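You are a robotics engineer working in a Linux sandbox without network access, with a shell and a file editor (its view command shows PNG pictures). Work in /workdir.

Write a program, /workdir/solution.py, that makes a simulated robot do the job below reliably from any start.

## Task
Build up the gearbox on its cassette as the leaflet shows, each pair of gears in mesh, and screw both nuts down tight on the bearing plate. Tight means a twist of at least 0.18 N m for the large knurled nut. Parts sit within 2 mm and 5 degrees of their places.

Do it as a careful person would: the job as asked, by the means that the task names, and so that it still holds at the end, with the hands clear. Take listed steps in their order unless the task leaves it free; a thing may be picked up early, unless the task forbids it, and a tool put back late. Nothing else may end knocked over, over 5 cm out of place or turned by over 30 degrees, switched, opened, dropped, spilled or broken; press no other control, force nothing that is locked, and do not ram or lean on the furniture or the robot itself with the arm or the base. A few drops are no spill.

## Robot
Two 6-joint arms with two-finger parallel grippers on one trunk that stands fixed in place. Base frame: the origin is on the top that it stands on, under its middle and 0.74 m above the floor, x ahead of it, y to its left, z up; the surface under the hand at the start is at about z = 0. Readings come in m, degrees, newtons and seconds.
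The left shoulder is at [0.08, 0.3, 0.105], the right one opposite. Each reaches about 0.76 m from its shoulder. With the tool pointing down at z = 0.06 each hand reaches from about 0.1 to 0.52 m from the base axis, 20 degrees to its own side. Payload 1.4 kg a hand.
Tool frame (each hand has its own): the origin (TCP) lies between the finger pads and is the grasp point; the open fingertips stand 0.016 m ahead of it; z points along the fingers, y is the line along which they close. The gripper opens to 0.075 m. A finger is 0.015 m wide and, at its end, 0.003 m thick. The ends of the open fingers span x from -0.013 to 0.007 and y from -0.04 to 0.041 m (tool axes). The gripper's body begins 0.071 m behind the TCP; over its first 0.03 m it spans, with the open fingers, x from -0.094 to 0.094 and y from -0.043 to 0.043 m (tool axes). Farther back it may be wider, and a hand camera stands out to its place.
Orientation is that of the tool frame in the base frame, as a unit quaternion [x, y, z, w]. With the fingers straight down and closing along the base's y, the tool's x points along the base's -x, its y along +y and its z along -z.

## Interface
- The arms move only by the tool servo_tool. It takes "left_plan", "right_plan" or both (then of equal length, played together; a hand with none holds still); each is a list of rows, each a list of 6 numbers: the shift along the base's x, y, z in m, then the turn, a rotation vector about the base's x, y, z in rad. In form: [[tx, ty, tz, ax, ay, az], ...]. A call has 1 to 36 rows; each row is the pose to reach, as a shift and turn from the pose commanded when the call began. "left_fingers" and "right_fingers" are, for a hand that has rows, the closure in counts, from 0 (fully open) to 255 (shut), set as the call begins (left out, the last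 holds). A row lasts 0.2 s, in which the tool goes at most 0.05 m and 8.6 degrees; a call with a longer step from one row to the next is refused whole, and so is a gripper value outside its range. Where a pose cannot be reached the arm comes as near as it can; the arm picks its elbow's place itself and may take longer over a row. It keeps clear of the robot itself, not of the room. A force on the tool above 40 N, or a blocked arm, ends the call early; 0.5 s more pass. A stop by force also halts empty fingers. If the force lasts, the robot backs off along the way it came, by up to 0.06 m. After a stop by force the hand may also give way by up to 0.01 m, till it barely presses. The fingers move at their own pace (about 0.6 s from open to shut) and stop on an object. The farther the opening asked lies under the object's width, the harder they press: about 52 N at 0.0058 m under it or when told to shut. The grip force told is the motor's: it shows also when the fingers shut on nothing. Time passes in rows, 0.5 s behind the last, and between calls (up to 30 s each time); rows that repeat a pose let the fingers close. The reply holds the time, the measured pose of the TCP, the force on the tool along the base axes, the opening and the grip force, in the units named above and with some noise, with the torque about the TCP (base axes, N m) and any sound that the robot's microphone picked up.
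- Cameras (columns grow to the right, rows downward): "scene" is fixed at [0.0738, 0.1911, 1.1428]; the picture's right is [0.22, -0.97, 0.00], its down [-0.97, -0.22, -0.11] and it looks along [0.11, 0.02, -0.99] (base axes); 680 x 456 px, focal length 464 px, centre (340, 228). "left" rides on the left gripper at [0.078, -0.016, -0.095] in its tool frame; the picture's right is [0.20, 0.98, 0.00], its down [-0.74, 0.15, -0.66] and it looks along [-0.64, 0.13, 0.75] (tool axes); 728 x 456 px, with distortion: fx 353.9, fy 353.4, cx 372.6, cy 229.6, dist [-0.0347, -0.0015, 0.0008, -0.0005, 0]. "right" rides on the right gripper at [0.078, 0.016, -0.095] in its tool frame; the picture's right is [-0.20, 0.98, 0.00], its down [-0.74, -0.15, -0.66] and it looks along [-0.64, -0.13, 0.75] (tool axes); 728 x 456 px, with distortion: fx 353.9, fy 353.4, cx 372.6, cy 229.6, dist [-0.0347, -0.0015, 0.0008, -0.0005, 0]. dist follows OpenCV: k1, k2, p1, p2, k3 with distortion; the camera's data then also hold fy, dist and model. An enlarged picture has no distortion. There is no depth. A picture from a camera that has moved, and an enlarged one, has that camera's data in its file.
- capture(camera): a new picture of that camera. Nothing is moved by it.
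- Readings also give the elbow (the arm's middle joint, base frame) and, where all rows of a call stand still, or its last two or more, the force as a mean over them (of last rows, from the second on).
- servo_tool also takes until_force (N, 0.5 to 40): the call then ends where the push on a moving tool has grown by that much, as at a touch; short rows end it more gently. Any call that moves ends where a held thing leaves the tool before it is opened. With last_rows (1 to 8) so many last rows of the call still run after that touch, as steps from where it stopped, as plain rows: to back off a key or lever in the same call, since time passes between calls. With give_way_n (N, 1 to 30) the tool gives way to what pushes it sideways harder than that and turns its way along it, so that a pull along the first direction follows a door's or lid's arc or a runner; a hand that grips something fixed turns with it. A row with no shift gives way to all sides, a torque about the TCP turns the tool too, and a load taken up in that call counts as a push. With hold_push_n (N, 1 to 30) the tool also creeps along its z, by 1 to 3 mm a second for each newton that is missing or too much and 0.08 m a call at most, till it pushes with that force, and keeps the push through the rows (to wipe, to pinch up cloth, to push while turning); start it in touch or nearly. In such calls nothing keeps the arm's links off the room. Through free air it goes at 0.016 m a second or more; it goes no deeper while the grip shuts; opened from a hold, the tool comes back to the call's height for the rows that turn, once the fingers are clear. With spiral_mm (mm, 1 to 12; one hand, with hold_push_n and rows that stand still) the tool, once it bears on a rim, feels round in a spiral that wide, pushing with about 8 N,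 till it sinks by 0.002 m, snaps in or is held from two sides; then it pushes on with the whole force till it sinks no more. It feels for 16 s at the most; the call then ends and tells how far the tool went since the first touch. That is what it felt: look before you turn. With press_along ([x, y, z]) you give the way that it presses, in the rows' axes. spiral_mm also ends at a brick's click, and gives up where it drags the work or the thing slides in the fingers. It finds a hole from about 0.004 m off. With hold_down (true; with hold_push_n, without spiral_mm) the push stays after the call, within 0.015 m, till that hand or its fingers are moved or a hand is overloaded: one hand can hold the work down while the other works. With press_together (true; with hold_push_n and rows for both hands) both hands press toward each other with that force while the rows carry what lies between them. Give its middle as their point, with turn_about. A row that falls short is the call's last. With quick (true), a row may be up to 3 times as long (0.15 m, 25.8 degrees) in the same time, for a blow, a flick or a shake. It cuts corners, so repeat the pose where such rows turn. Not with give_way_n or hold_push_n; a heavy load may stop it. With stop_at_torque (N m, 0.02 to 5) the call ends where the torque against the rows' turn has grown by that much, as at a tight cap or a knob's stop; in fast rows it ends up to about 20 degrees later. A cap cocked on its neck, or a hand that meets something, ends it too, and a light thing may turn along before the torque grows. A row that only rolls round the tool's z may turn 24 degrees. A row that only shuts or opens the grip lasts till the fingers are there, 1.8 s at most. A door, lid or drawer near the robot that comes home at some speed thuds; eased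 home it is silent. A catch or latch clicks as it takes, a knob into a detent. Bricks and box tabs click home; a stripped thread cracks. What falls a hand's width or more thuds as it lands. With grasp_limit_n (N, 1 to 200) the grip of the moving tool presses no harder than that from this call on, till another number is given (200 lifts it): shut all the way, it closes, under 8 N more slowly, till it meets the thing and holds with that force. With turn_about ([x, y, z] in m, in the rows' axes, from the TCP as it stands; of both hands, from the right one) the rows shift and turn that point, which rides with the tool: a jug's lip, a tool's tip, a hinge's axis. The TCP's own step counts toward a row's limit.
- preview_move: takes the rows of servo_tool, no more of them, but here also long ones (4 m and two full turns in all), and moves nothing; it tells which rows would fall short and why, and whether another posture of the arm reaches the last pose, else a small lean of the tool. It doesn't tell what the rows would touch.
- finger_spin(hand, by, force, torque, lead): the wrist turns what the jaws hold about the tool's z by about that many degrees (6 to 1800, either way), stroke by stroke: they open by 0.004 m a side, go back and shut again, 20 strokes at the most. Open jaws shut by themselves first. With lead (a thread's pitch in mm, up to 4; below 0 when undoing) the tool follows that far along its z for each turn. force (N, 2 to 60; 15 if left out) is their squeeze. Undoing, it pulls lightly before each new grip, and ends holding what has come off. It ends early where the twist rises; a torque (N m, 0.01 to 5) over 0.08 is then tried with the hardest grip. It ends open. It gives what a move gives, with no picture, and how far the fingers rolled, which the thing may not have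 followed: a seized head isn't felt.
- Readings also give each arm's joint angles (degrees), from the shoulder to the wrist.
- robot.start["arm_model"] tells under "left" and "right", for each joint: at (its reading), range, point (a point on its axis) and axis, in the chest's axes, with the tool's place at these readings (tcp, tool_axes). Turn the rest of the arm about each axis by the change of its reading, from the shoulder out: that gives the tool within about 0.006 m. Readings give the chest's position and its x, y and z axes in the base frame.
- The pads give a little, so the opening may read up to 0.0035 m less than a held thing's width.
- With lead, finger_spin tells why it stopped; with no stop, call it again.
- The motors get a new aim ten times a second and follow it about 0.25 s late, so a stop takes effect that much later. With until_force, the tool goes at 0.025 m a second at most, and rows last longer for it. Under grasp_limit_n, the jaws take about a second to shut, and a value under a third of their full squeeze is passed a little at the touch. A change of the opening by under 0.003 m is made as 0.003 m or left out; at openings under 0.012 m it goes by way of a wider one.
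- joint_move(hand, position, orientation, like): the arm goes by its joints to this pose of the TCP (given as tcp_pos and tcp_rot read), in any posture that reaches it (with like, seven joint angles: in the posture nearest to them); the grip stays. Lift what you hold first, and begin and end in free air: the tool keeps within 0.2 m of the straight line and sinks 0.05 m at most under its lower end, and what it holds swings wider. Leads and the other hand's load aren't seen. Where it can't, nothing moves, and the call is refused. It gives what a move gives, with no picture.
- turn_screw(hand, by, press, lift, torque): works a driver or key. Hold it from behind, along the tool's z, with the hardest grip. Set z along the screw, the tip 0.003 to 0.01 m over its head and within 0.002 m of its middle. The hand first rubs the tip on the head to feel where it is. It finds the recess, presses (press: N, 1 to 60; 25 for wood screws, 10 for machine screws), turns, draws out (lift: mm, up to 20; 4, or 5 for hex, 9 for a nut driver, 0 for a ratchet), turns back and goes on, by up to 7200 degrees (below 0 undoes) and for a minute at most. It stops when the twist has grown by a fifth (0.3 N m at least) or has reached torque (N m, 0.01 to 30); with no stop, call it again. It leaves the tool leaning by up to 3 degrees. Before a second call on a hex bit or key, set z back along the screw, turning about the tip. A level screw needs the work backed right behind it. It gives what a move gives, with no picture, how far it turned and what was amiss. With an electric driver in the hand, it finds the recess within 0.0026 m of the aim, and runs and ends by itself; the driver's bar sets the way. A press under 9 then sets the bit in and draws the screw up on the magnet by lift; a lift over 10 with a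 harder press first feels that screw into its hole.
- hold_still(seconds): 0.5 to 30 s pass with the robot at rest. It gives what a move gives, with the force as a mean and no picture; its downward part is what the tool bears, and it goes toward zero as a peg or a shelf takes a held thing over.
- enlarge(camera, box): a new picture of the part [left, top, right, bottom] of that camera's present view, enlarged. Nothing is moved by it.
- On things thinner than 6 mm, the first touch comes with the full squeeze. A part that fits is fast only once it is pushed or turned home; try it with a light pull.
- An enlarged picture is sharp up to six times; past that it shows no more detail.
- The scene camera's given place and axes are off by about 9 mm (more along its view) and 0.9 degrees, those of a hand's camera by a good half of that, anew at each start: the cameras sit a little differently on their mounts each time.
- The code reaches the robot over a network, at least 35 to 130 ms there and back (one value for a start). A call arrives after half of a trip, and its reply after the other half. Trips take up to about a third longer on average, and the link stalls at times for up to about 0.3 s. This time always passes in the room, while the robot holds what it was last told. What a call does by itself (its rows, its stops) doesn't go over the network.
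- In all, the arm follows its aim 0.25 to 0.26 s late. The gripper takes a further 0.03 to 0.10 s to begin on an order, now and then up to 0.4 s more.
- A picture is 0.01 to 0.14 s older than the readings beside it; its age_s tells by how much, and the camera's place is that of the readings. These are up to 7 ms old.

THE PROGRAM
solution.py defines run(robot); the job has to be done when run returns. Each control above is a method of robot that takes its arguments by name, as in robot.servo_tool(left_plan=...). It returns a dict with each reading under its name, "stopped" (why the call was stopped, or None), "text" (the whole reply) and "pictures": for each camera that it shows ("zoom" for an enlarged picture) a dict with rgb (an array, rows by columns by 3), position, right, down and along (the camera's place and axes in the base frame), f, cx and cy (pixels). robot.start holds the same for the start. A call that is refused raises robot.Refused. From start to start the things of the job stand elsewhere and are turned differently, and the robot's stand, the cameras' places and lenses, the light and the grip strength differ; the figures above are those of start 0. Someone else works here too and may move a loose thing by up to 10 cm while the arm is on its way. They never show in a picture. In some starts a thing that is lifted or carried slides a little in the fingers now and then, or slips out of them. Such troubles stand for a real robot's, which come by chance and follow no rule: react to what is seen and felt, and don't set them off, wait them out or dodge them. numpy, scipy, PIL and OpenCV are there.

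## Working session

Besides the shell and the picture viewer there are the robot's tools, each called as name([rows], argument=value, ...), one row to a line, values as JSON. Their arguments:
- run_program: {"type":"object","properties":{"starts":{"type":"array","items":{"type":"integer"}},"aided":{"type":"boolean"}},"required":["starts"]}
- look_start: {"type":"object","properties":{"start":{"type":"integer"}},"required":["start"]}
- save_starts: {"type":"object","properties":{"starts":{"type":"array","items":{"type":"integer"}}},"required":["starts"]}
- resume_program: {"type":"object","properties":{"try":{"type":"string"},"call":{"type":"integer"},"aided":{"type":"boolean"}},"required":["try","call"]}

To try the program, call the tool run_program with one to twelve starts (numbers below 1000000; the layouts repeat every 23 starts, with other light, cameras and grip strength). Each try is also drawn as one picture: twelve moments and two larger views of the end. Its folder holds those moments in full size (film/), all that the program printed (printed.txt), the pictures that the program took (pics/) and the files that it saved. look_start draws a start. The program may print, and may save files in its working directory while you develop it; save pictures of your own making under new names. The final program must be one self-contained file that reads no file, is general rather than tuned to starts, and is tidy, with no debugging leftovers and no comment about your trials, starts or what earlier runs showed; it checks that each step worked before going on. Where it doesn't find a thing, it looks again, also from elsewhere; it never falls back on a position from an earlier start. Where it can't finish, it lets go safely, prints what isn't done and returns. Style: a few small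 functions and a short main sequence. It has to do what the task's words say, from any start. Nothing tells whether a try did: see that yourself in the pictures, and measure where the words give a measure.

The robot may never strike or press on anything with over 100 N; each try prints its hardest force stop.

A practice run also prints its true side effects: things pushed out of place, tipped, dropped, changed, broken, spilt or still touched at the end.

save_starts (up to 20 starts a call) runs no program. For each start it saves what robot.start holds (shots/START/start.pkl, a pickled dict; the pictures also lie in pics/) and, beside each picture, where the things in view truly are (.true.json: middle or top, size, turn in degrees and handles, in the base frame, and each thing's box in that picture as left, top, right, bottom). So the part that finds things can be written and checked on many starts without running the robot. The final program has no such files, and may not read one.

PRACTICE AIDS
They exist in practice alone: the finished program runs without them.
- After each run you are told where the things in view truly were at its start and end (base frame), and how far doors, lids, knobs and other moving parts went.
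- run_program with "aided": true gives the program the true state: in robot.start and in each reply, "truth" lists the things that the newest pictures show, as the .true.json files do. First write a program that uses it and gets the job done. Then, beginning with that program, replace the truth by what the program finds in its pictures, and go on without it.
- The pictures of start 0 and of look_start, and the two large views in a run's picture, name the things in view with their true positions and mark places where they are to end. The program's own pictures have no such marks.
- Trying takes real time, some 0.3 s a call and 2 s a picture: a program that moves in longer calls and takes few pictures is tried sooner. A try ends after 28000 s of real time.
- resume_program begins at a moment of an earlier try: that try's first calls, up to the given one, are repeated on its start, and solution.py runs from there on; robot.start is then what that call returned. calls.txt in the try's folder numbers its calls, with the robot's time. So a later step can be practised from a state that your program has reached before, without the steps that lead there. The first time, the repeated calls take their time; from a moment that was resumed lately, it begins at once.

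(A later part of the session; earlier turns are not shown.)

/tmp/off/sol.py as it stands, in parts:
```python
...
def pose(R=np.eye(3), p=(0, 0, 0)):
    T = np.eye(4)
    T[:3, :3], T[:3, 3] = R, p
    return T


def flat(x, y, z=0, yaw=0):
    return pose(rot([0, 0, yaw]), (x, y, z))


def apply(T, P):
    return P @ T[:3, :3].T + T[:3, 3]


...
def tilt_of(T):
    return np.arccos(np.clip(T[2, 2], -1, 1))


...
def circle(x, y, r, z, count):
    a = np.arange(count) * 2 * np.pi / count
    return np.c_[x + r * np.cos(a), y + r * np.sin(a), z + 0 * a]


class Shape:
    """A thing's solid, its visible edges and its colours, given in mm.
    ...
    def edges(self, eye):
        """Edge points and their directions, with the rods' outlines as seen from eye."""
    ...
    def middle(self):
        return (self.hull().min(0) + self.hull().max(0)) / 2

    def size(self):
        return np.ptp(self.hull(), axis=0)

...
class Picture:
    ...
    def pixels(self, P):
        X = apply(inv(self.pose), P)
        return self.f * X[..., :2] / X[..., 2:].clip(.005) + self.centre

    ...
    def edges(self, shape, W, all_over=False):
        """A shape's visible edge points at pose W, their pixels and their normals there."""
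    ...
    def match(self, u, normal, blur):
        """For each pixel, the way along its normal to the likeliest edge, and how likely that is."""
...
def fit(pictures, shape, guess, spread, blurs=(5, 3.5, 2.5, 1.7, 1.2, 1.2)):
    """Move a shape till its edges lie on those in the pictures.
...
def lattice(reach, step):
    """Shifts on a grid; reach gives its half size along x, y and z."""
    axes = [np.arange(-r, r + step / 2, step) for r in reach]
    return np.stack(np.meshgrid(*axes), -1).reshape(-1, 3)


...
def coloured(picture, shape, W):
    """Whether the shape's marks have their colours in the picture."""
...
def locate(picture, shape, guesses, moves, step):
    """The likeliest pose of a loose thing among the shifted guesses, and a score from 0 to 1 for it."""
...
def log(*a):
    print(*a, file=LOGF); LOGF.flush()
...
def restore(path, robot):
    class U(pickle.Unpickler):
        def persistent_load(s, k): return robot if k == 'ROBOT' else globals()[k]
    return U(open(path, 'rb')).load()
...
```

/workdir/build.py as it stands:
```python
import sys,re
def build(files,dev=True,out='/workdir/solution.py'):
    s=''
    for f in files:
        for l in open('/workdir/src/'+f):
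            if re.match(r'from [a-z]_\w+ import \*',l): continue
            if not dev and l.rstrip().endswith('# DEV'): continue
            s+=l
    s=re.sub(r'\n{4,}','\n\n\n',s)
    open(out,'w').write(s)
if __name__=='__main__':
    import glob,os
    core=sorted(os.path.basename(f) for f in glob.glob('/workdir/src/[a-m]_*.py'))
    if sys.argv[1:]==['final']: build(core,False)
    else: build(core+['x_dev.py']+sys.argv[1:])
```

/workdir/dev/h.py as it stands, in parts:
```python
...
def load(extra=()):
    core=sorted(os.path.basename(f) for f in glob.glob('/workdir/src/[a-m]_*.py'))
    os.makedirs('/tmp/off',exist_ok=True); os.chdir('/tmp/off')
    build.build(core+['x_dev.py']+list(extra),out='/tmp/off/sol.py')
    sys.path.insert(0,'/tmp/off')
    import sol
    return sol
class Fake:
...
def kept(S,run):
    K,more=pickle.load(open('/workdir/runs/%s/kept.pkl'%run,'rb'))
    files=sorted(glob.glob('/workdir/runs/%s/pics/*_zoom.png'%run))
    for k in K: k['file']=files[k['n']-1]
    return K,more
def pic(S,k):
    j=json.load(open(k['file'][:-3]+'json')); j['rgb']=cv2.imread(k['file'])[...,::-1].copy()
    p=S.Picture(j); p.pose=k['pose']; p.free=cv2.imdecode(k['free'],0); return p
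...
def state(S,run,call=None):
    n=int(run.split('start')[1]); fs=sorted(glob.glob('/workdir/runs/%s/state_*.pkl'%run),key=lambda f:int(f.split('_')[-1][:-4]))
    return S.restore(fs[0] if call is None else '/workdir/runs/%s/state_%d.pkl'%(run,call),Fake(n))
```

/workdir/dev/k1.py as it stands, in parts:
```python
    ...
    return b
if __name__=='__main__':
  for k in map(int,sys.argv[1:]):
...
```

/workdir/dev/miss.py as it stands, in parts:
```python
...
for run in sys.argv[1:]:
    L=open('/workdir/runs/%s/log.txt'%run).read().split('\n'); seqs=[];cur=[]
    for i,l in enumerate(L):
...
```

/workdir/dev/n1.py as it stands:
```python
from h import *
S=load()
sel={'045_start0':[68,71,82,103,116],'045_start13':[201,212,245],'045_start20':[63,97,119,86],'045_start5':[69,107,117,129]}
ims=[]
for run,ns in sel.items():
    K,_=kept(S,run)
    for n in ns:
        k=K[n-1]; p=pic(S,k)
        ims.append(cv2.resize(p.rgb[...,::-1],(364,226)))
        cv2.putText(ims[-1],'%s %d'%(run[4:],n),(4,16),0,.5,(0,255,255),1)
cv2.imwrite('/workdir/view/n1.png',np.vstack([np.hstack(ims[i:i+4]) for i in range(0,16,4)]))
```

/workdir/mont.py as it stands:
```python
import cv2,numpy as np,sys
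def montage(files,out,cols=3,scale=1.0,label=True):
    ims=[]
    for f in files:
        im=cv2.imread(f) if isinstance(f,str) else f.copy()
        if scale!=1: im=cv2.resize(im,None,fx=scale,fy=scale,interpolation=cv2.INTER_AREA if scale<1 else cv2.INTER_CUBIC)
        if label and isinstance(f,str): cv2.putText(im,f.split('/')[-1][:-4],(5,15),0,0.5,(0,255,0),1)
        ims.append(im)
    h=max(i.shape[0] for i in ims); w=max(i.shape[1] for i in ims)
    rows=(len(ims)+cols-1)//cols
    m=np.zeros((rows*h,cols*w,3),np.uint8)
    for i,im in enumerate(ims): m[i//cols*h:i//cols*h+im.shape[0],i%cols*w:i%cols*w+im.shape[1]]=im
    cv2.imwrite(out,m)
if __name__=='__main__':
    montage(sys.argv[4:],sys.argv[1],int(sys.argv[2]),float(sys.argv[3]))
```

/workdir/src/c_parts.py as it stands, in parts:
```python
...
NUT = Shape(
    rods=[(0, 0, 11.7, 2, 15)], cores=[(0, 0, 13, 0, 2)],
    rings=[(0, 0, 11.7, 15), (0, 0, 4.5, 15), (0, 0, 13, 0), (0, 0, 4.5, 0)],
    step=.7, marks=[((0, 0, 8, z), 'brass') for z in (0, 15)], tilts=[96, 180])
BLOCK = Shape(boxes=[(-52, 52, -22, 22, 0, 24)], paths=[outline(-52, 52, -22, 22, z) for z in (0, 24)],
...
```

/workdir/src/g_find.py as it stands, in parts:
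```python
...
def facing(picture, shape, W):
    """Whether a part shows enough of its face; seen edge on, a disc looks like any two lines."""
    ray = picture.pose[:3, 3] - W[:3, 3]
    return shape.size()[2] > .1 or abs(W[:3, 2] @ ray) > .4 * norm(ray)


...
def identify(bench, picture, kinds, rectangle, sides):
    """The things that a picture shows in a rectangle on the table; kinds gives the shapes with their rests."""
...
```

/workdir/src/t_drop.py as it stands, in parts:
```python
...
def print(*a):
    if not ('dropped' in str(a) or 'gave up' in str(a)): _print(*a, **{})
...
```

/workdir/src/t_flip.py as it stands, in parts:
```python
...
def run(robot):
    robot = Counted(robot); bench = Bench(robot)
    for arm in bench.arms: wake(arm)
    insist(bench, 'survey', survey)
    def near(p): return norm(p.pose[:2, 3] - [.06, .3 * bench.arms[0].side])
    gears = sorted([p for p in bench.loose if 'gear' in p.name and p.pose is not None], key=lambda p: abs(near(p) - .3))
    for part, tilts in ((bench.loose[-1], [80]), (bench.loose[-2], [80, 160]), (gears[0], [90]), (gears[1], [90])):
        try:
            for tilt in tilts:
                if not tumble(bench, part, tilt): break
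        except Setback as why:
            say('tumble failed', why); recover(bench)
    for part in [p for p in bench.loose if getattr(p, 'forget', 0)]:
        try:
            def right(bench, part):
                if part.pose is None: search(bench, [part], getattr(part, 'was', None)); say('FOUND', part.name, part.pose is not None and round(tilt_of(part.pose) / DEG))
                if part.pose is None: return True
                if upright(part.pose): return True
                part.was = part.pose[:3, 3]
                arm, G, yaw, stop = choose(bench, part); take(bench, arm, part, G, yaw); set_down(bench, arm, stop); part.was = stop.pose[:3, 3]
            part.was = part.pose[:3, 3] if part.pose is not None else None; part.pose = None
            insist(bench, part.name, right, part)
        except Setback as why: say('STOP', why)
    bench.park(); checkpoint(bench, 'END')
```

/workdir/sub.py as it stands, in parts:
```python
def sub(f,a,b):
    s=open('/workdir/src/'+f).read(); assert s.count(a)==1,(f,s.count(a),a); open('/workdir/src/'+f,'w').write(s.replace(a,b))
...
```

View /workdir/view/n1.png

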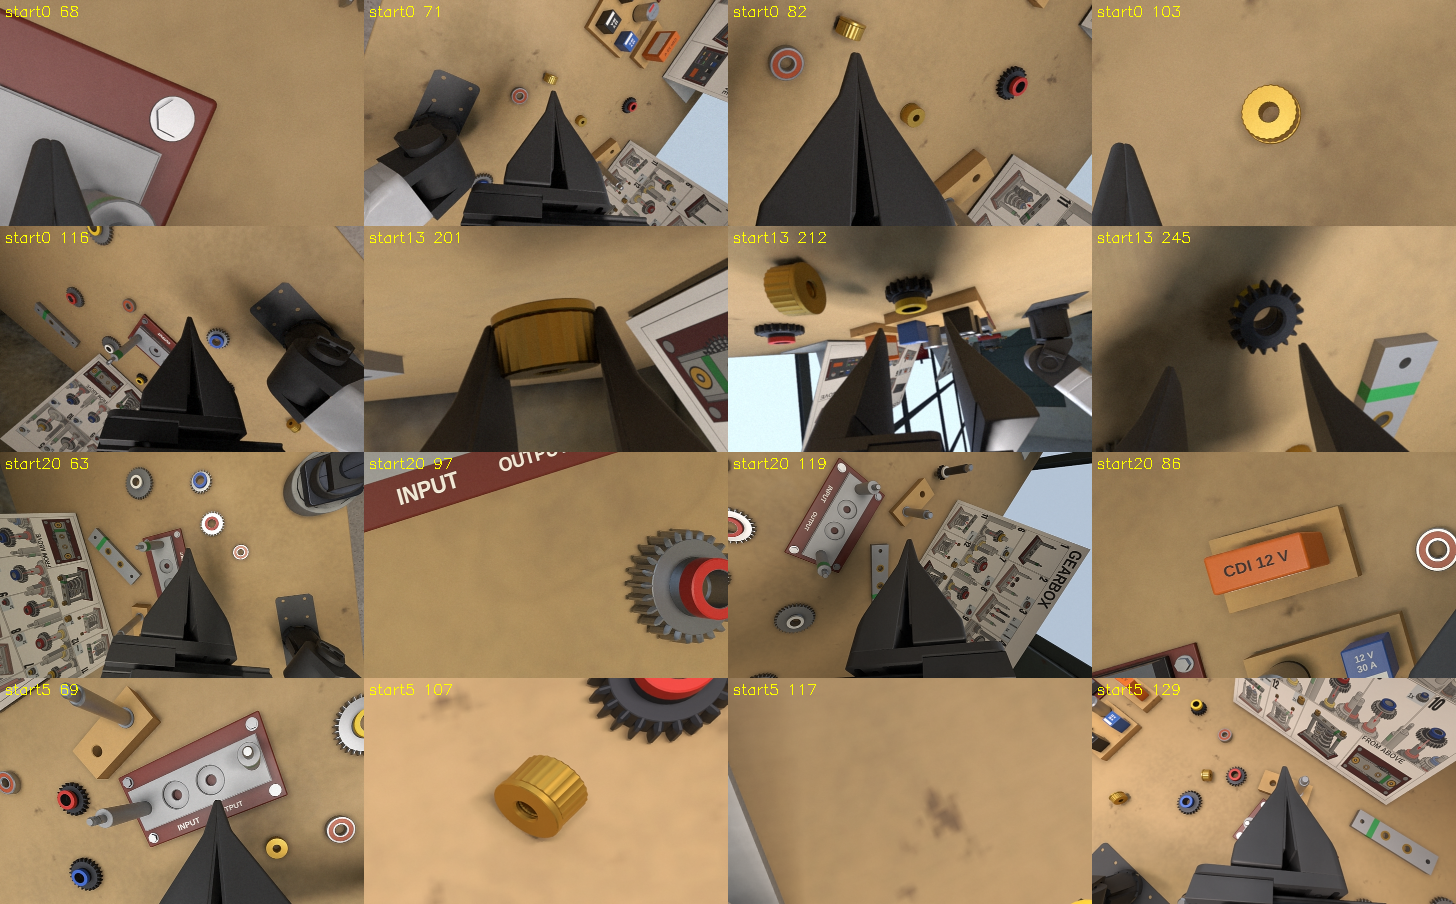

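```bash
cd /workdir && for r in runs/045_*; do echo $r $(ls $r/pics/*_zoom.png | wc -l) $(python3 -c "
import pickle;print(len(pickle.load(open('$r/kept.pkl','rb'))[0]))"); done; ls runs/045_start0/pics | grep png | head -30; ls runs/045_start0/pics | grep png | tail -5
```

```text
runs/045_start0 555 555
runs/045_start13 625 625
runs/045_start20 592 592
runs/045_start5 476 476
000_left.png
000_right.png
000_scene.png
001_zoom.png
004_zoom.png
010_zoom.png
013_zoom.png
014_zoom.png
017_zoom.png
018_zoom.png
023_zoom.png
024_zoom.png
027_zoom.png
028_zoom.png
032_zoom.png
033_zoom.png
037_zoom.png
038_zoom.png
041_zoom.png
042_zoom.png
044_zoom.png
045_zoom.png
049_zoom.png
050_zoom.png
053_zoom.png
054_zoom.png
057_zoom.png
058_zoom.png
061_zoom.png
062_zoom.png
995_zoom.png
996_zoom.png
997_zoom.png
998_zoom.png
999_zoom.png
```

```bash
cd /workdir && sed -i "s#files=sorted(glob.glob('/workdir/runs/%s/pics/\*_zoom.png'%run))#files=sorted(glob.glob('/workdir/runs/%s/pics/*_zoom.png'%run),key=lambda f:int(f.split('/')[-1].split('_')[0]))#" dev/h.py && cd dev && python3 n1.py
```

```text
(no output)
```

View /workdir/view/n1.png

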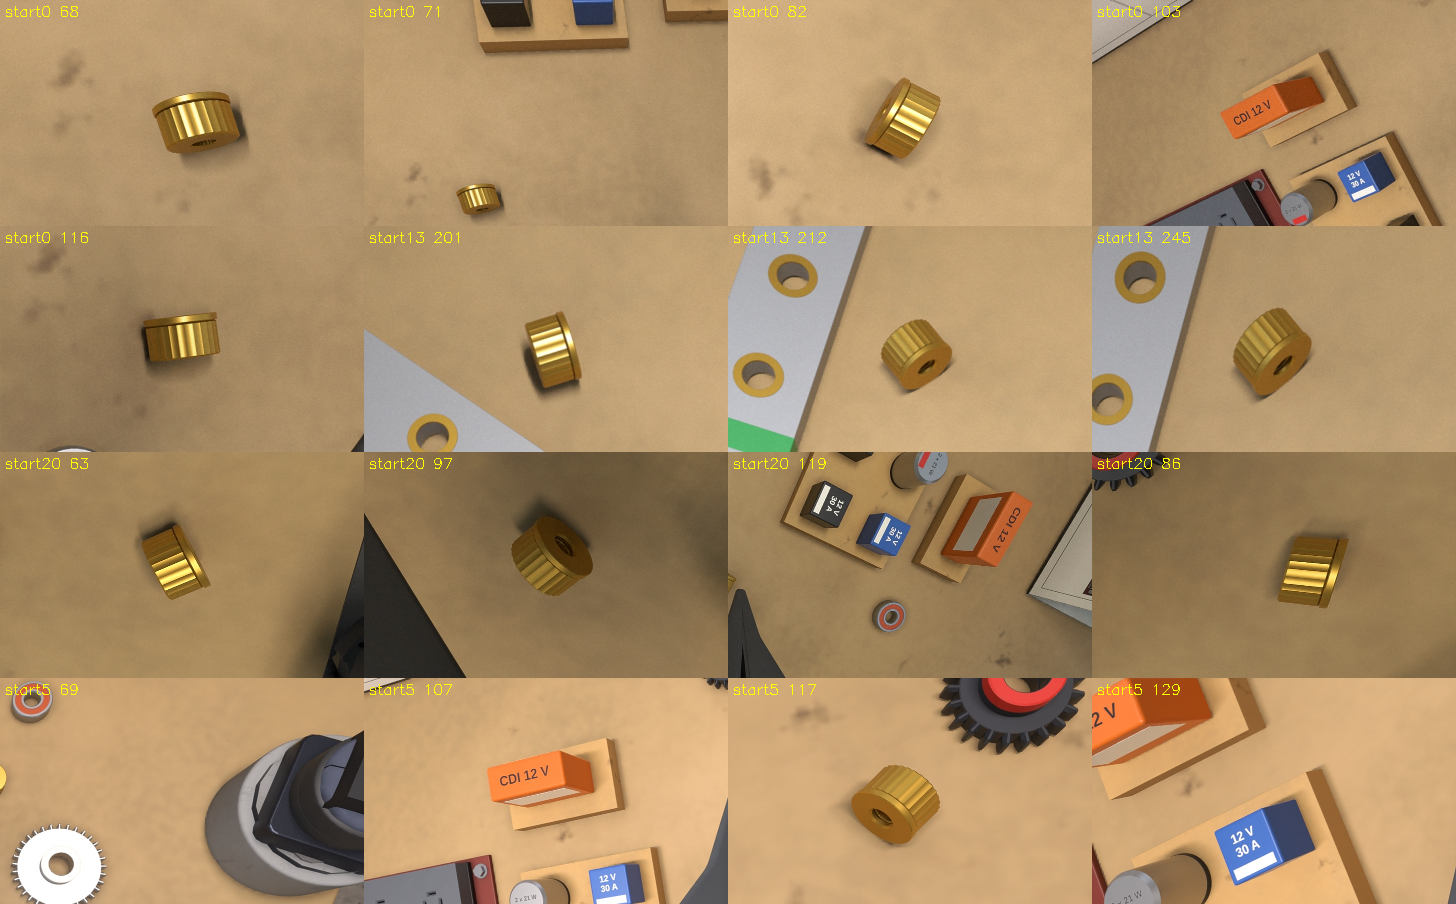

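```bash
cd /workdir && cat > dev/n2.py <<'E'
from h import *
S=load()
DEG=S.DEG
sel={'045_start0':[68,82,116,93],'045_start13':[201,212,245,243],'045_start20':[63,97,86,123],'045_start5':[117,105,118,130]}
ims=[]
for run,ns in sel.items():
    K,_=kept(S,run)
    for n in ns:
        k=K[n-1]; p=pic(S,k)
        sh=S.NUT; rest=sh.rests[1]
        g=[S.flat(*k['at'][:2],0,t*DEG)@rest for t in range(0,360,10)]
        W,c=S.locate(p,sh,g,S.lattice((.015,.015,0),.003),.003)
        W2,_,c2=S.fit([p],sh,W,[.004]*3+[.1]*3,(3.5,2.5,1.7,1.2,1.2))
        ray=p.pose[:3,3]-W[:3,3]
        im=p.rgb[...,::-1].copy()
        P,u,nn=p.edges(sh,W); way,w=p.match(u,nn,1.2)
        for a,b in zip(u,w): cv2.circle(im,(int(round(a[0])),int(round(a[1]))),1,(0,int(255*b),int(255*(1-b))),-1)
        c0=p.pixels(S.apply(W,sh.middle())).astype(int).clip([120,120],[728-120,453-120])
        im=cv2.resize(im[c0[1]-120:c0[1]+120,c0[0]-120:c0[0]+120],(360,360))
        cv2.putText(im,'%s %d s%.2f free %.2f t%d cos%.2f col%d'%(run[9:],n,c,c2,S.tilt_of(W2)/DEG,W[:3,2]@ray/np.linalg.norm(ray),S.coloured(p,sh,W)),(4,16),0,.5,(255,255,255),1)
        ims.append(im)
cv2.imwrite('/workdir/view/n1.png',np.vstack([np.hstack(ims[i:i+4]) for i in range(0,16,4)]))
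E
cd dev && python3 n2.py
```

```text
(no output)
```

View /workdir/view/n1.png

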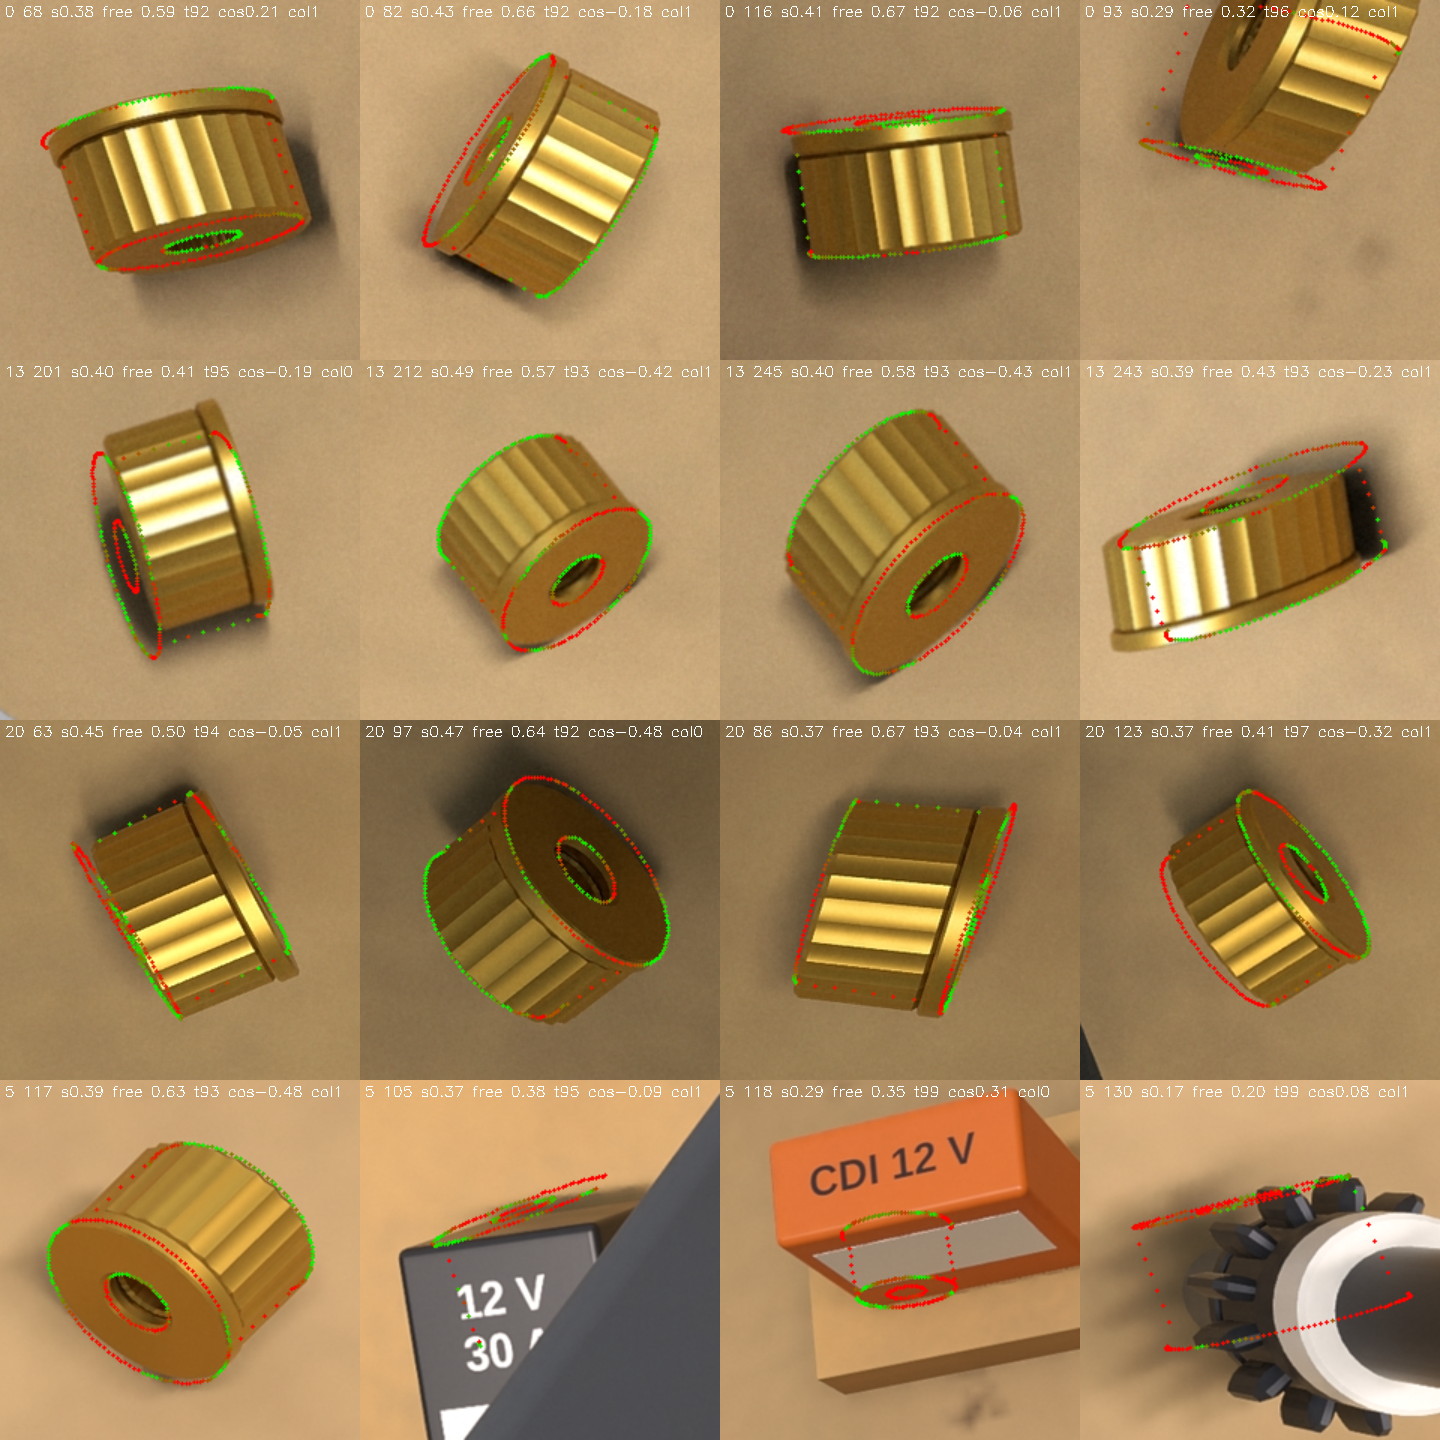

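```bash
cd /workdir && cat > dev/n3.py <<'E'
from h import *
S=load()
DEG=S.DEG
sel={'045_start0':[68,82,116],'045_start13':[201,212,245,243],'045_start20':[63,97,86,123],'045_start5':[117]}
def mk(rf=13,tf=2.4,rb=11.7,h=15,bore=4.5,tilt=93,top=True,z0=0):
    return S.Shape(rods=[(0,0,rb,tf,h)],cores=[(0,0,rf,0,tf)],rings=[(0,0,rb,h),(0,0,bore,h),(0,0,rf,z0),(0,0,bore,0)]+[(0,0,rf,tf)]*top,step=.7,marks=[((0,0,8,z),'brass') for z in (0,15)],tilts=[tilt,180])
data=[]
for run,ns in sel.items():
    K,_=kept(S,run)
    for n in ns:
        k=K[n-1]; p=pic(S,k); data.append((k,p))
def ev(sh,show=False):
    out=[];ims=[]
    for k,p in data:
        g=[S.flat(*k['at'][:2],0,t*DEG)@sh.rests[1] for t in range(0,360,10)]
        W,c=S.locate(p,sh,g,S.lattice((.015,.015,0),.003),.003); out.append(c)
        if show:
            ray=p.pose[:3,3]-W[:3,3]
            im=p.rgb[...,::-1].copy()
            P,u,nn=p.edges(sh,W); way,w=p.match(u,nn,1.2)
            for a,b in zip(u,w): cv2.circle(im,(int(round(a[0])),int(round(a[1]))),1,(0,int(255*b),int(255*(1-b))),-1)
            c0=p.pixels(S.apply(W,sh.middle())).astype(int).clip([120,120],[728-120,453-120])
            im=cv2.resize(im[c0[1]-120:c0[1]+120,c0[0]-120:c0[0]+120],(360,360))
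            cv2.putText(im,'%d s%.2f cos%.2f col%d'%(k['n'],c,W[:3,2]@ray/np.linalg.norm(ray),S.coloured(p,sh,W)),(4,16),0,.5,(255,255,255),1)
            ims.append(im)
    if show: cv2.imwrite('/workdir/view/n1.png',np.vstack([np.hstack(ims[i:i+4]) for i in range(0,12,4)]))
    return np.array(out)
if __name__=='__main__':
  for kw in [dict(),dict(top=False),dict(rf=12.5),dict(rf=12.5,top=False),dict(rf=12.5,tilt=92),dict(rf=12.5,tilt=92,rb=12),dict(rf=12.5,tilt=92,rb=11.9,tf=2),dict(rf=12.3,tilt=92,tf=2),dict(rf=12.5,tilt=92,tf=2,h=14.7),dict(rf=12.5,tilt=92,tf=2,h=15.3),dict(rf=12.5,tilt=92,tf=2,bore=4.2),dict(rf=12.7,tilt=92.5,tf=2,rb=12)]:
    o=ev(mk(**kw)); print(kw,o.mean().round(3),o.round(2))
E
cd dev && time python3 n3.py
```

```text
{} 0.485 [0.58 0.63 0.69 0.52 0.57 0.57 0.3  0.62 0.2  0.24 0.26 0.64]
{'top': False} 0.506 [0.55 0.32 0.66 0.57 0.58 0.58 0.43 0.55 0.64 0.29 0.28 0.62]
{'rf': 12.5} 0.482 [0.59 0.65 0.72 0.26 0.49 0.46 0.44 0.62 0.52 0.25 0.29 0.5 ]
{'rf': 12.5, 'top': False} 0.498 [0.54 0.33 0.68 0.57 0.5  0.48 0.4  0.55 0.52 0.31 0.61 0.5 ]
{'rf': 12.5, 'tilt': 92} 0.441 [0.6  0.66 0.73 0.26 0.46 0.42 0.41 0.22 0.47 0.3  0.3  0.46]
{'rf': 12.5, 'tilt': 92, 'rb': 12} 0.429 [0.59 0.65 0.74 0.25 0.45 0.41 0.38 0.22 0.44 0.28 0.31 0.43]
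{'rf': 12.5, 'tilt': 92, 'rb': 11.9, 'tf': 2} 0.395 [0.5  0.53 0.61 0.24 0.41 0.39 0.38 0.34 0.46 0.23 0.3  0.34]
{'rf': 12.3, 'tilt': 92, 'tf': 2} 0.406 [0.49 0.51 0.62 0.25 0.39 0.4  0.4  0.5  0.4  0.25 0.29 0.37]
{'rf': 12.5, 'tilt': 92, 'tf': 2, 'h': 14.7} 0.426 [0.52 0.54 0.64 0.26 0.48 0.45 0.42 0.24 0.52 0.26 0.32 0.45]
{'rf': 12.5, 'tilt': 92, 'tf': 2, 'h': 15.3} 0.406 [0.46 0.5  0.54 0.52 0.37 0.36 0.34 0.46 0.45 0.2  0.31 0.37]
{'rf': 12.5, 'tilt': 92, 'tf': 2, 'bore': 4.2} 0.425 [0.5  0.52 0.61 0.23 0.43 0.41 0.42 0.59 0.48 0.24 0.3  0.38]
{'rf': 12.7, 'tilt': 92.5, 'tf': 2, 'rb': 12} 0.445 [0.53 0.6  0.6  0.56 0.49 0.46 0.4  0.46 0.22 0.24 0.31 0.48]
real	0m17.807s
user	0m17.713s
sys	0m0.172s
```

```bash
cd /workdir && python3 - <<'E'
from sub import *
sub('src/c_parts.py',"tilts=[96, 180]","tilts=[93, 180]")
sub('src/g_find.py',"return shape.size()[2] > .1 or abs","return shape.size()[2] > shape.size()[0] / 2 or abs")
E
cat sub.py; nproc
cat > dev/n4.py <<'E'
from h import *
S=load()
DEG=S.DEG
from multiprocessing import Pool
def job(a):
    run,n=a
    K,b=DATA[run]; k=K[n-1]; p=pic(S,k); p.n=n
    s=k['size']-.04
    f=S.identify(b,p,{S.NUT:S.NUT.rests[1:2]},S.flat(*k['at'][:2]),np.array([s,min(s,.08)]))
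    if not f: return
    sh,W=f[0]; im=p.rgb[...,::-1].copy()
    P,u,nn=p.edges(sh,W); way,w=p.match(u,nn,1.2)
    for a,c in zip(u,w): cv2.circle(im,(int(round(a[0])),int(round(a[1]))),1,(0,int(255*c),int(255*(1-c))),-1)
    c0=p.pixels(S.apply(W,sh.middle())).astype(int).clip([120,120],[728-120,453-120])
    im=cv2.resize(im[c0[1]-120:c0[1]+120,c0[0]-120:c0[0]+120],(150,150))
    cv2.putText(im,'%s %d %.2f'%(run[9:],n,w.sum()/(len(w)+10)),(2,12),0,.4,(255,255,255),1)
    return im
DATA={};jobs=[]
for run in ['045_start0','045_start13','045_start20','045_start5']:
    K,_=kept(S,run); fs=sorted(glob.glob('/workdir/runs/%s/state_*.pkl'%run),key=lambda f:int(f.split('_')[-1][:-4]))
    b=S.restore(fs[-1],Fake(0)); DATA[run]=K,b
    ns=[int(l.split()[-1]) for l in open('/workdir/runs/%s/log.txt'%run) if l.startswith('  options')]
    jobs+=[(run,n) for n in ns if n>55]
print(len(jobs))
cv2.setNumThreads(1)
with Pool(os.cpu_count()) as P: ims=[i for i in P.map(job,jobs,4) if i is not None]
print(len(ims))
import mont; mont.montage(ims[:100],'/workdir/view/n1.png',10)
E
cd dev && time OMP_NUM_THREADS=1 OPENBLAS_NUM_THREADS=1 python3 n4.py
```

```text
def sub(f,a,b):
    s=open('/workdir/src/'+f).read(); assert s.count(a)==1,(f,s.count(a),a); open('/workdir/src/'+f,'w').write(s.replace(a,b))
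def between(f,a,b,new):
    s=open('/workdir/src/'+f).read(); i=s.index(a); j=s.index(b,i+1) if b else len(s); open('/workdir/src/'+f,'w').write(s[:i]+new+s[j:])
2
725
0Traceback (most recent call last):
  File "<stdin>", line 2, in <module>
  File "/workdir/sub.py", line 2, in sub
    s=open('/workdir/src/'+f).read(); assert s.count(a)==1,(f,s.count(a),a); open('/workdir/src/'+f,'w').write(s.replace(a,b))
      ~~~~^^^^^^^^^^^^^^^^^^^
FileNotFoundError: [Errno 2] No such file or directory: '/workdir/src/src/c_parts.py'
Traceback (most recent call last):
  File "/workdir/dev/n4.py", line 28, in <module>
    import mont; mont.montage(ims[:100],'/workdir/view/n1.png',10)
                 ~~~~~~~~~~~~^^^^^^^^^^^^^^^^^^^^^^^^^^^^^^^^^^^^^
  File "/workdir/mont.py", line 9, in montage
    h=max(i.shape[0] for i in ims); w=max(i.shape[1] for i in ims)
ValueError: max() iterable argument is empty

real	2m32.051s
user	4m44.866s
sys	0m13.030s
```

```bash
cd /workdir && python3 - <<'E'
from sub import *
sub('c_parts.py',"tilts=[96, 180]","tilts=[93, 180]")
sub('g_find.py',"return shape.size()[2] > .1 or abs","return shape.size()[2] > shape.size()[0] / 2 or abs")
E
cd dev && time OMP_NUM_THREADS=1 OPENBLAS_NUM_THREADS=1 python3 n4.py
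```

```text
725
65
real	2m32.256s
user	4m46.458s
sys	0m13.013s
```

View /workdir/view/n1.png

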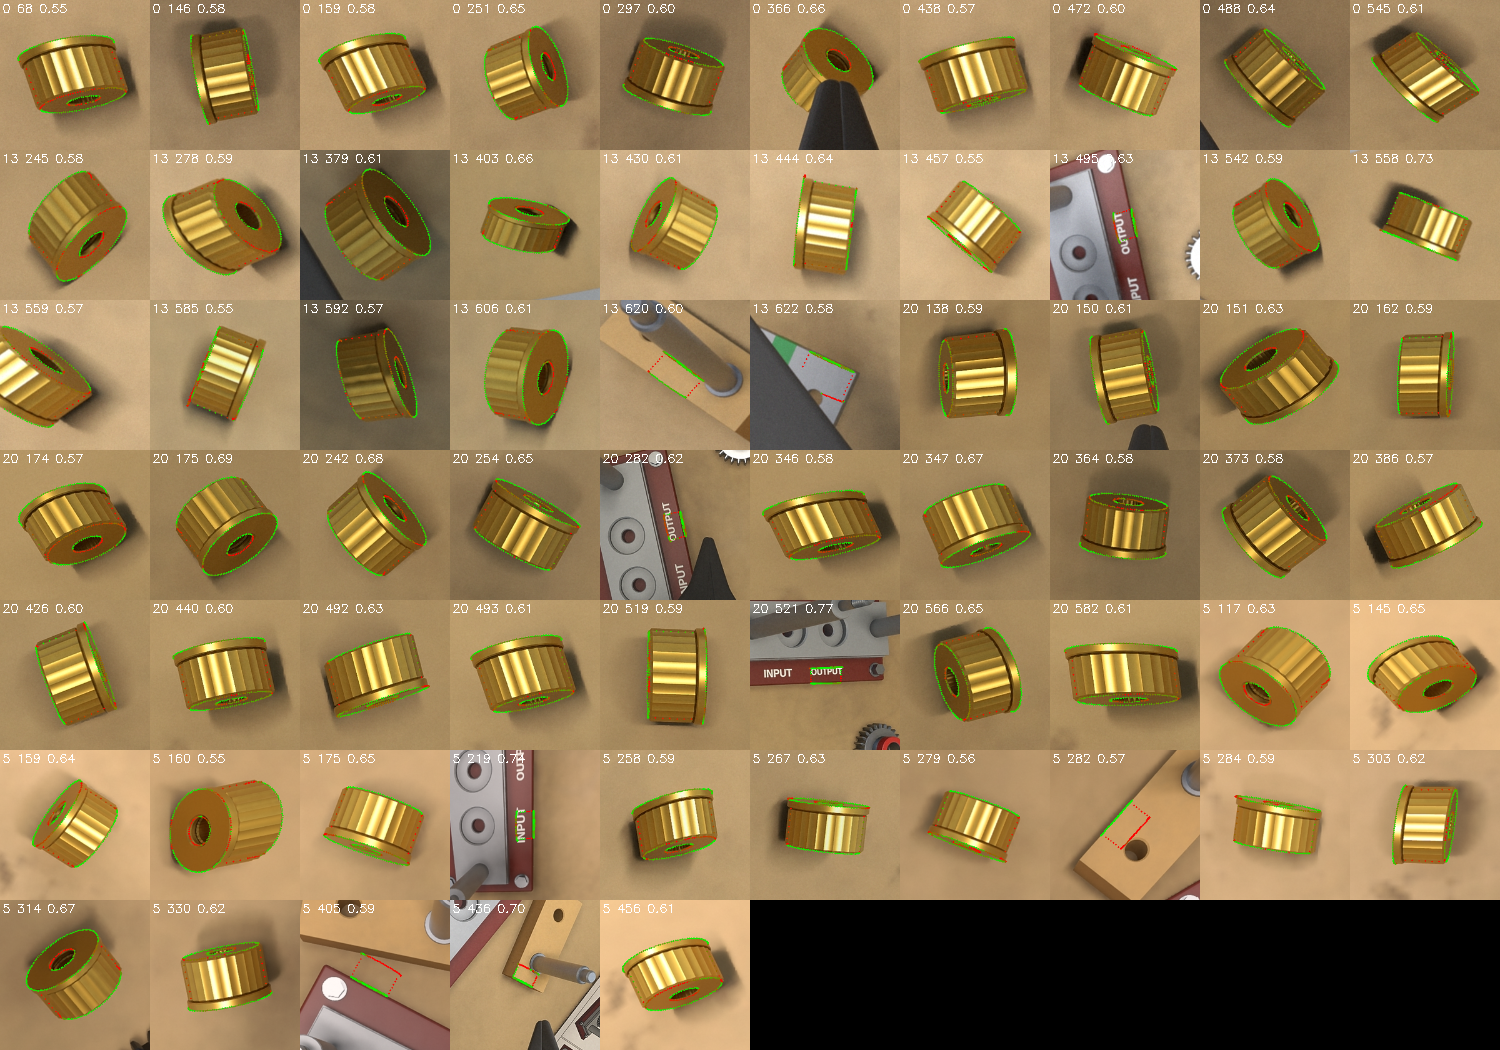

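```bash
cd /workdir && python3 - <<'E'
from sub import *
sub('g_find.py',"return shape.size()[2] > shape.size()[0] / 2 or abs(W[:3, 2] @ ray) > .4 * norm(ray)","return shape.slender or abs(W[:3, 2] @ ray) > (.12 if shape is NUT else .4) * norm(ray)")
sub('t_flip.py',"((bench.loose[-1], [80]), (bench.loose[-2], [80, 160]), (gears[0], [90]), (gears[1], [90]))","((bench.loose[-1], [80]), (bench.loose[-2], [80]))")
E
cd dev && time OMP_NUM_THREADS=1 OPENBLAS_NUM_THREADS=1 python3 n4.py; cd ..; python3 build.py t_flip.py
```

```text
725
42
real	2m33.068s
user	4m46.306s
sys	0m15.048s
```

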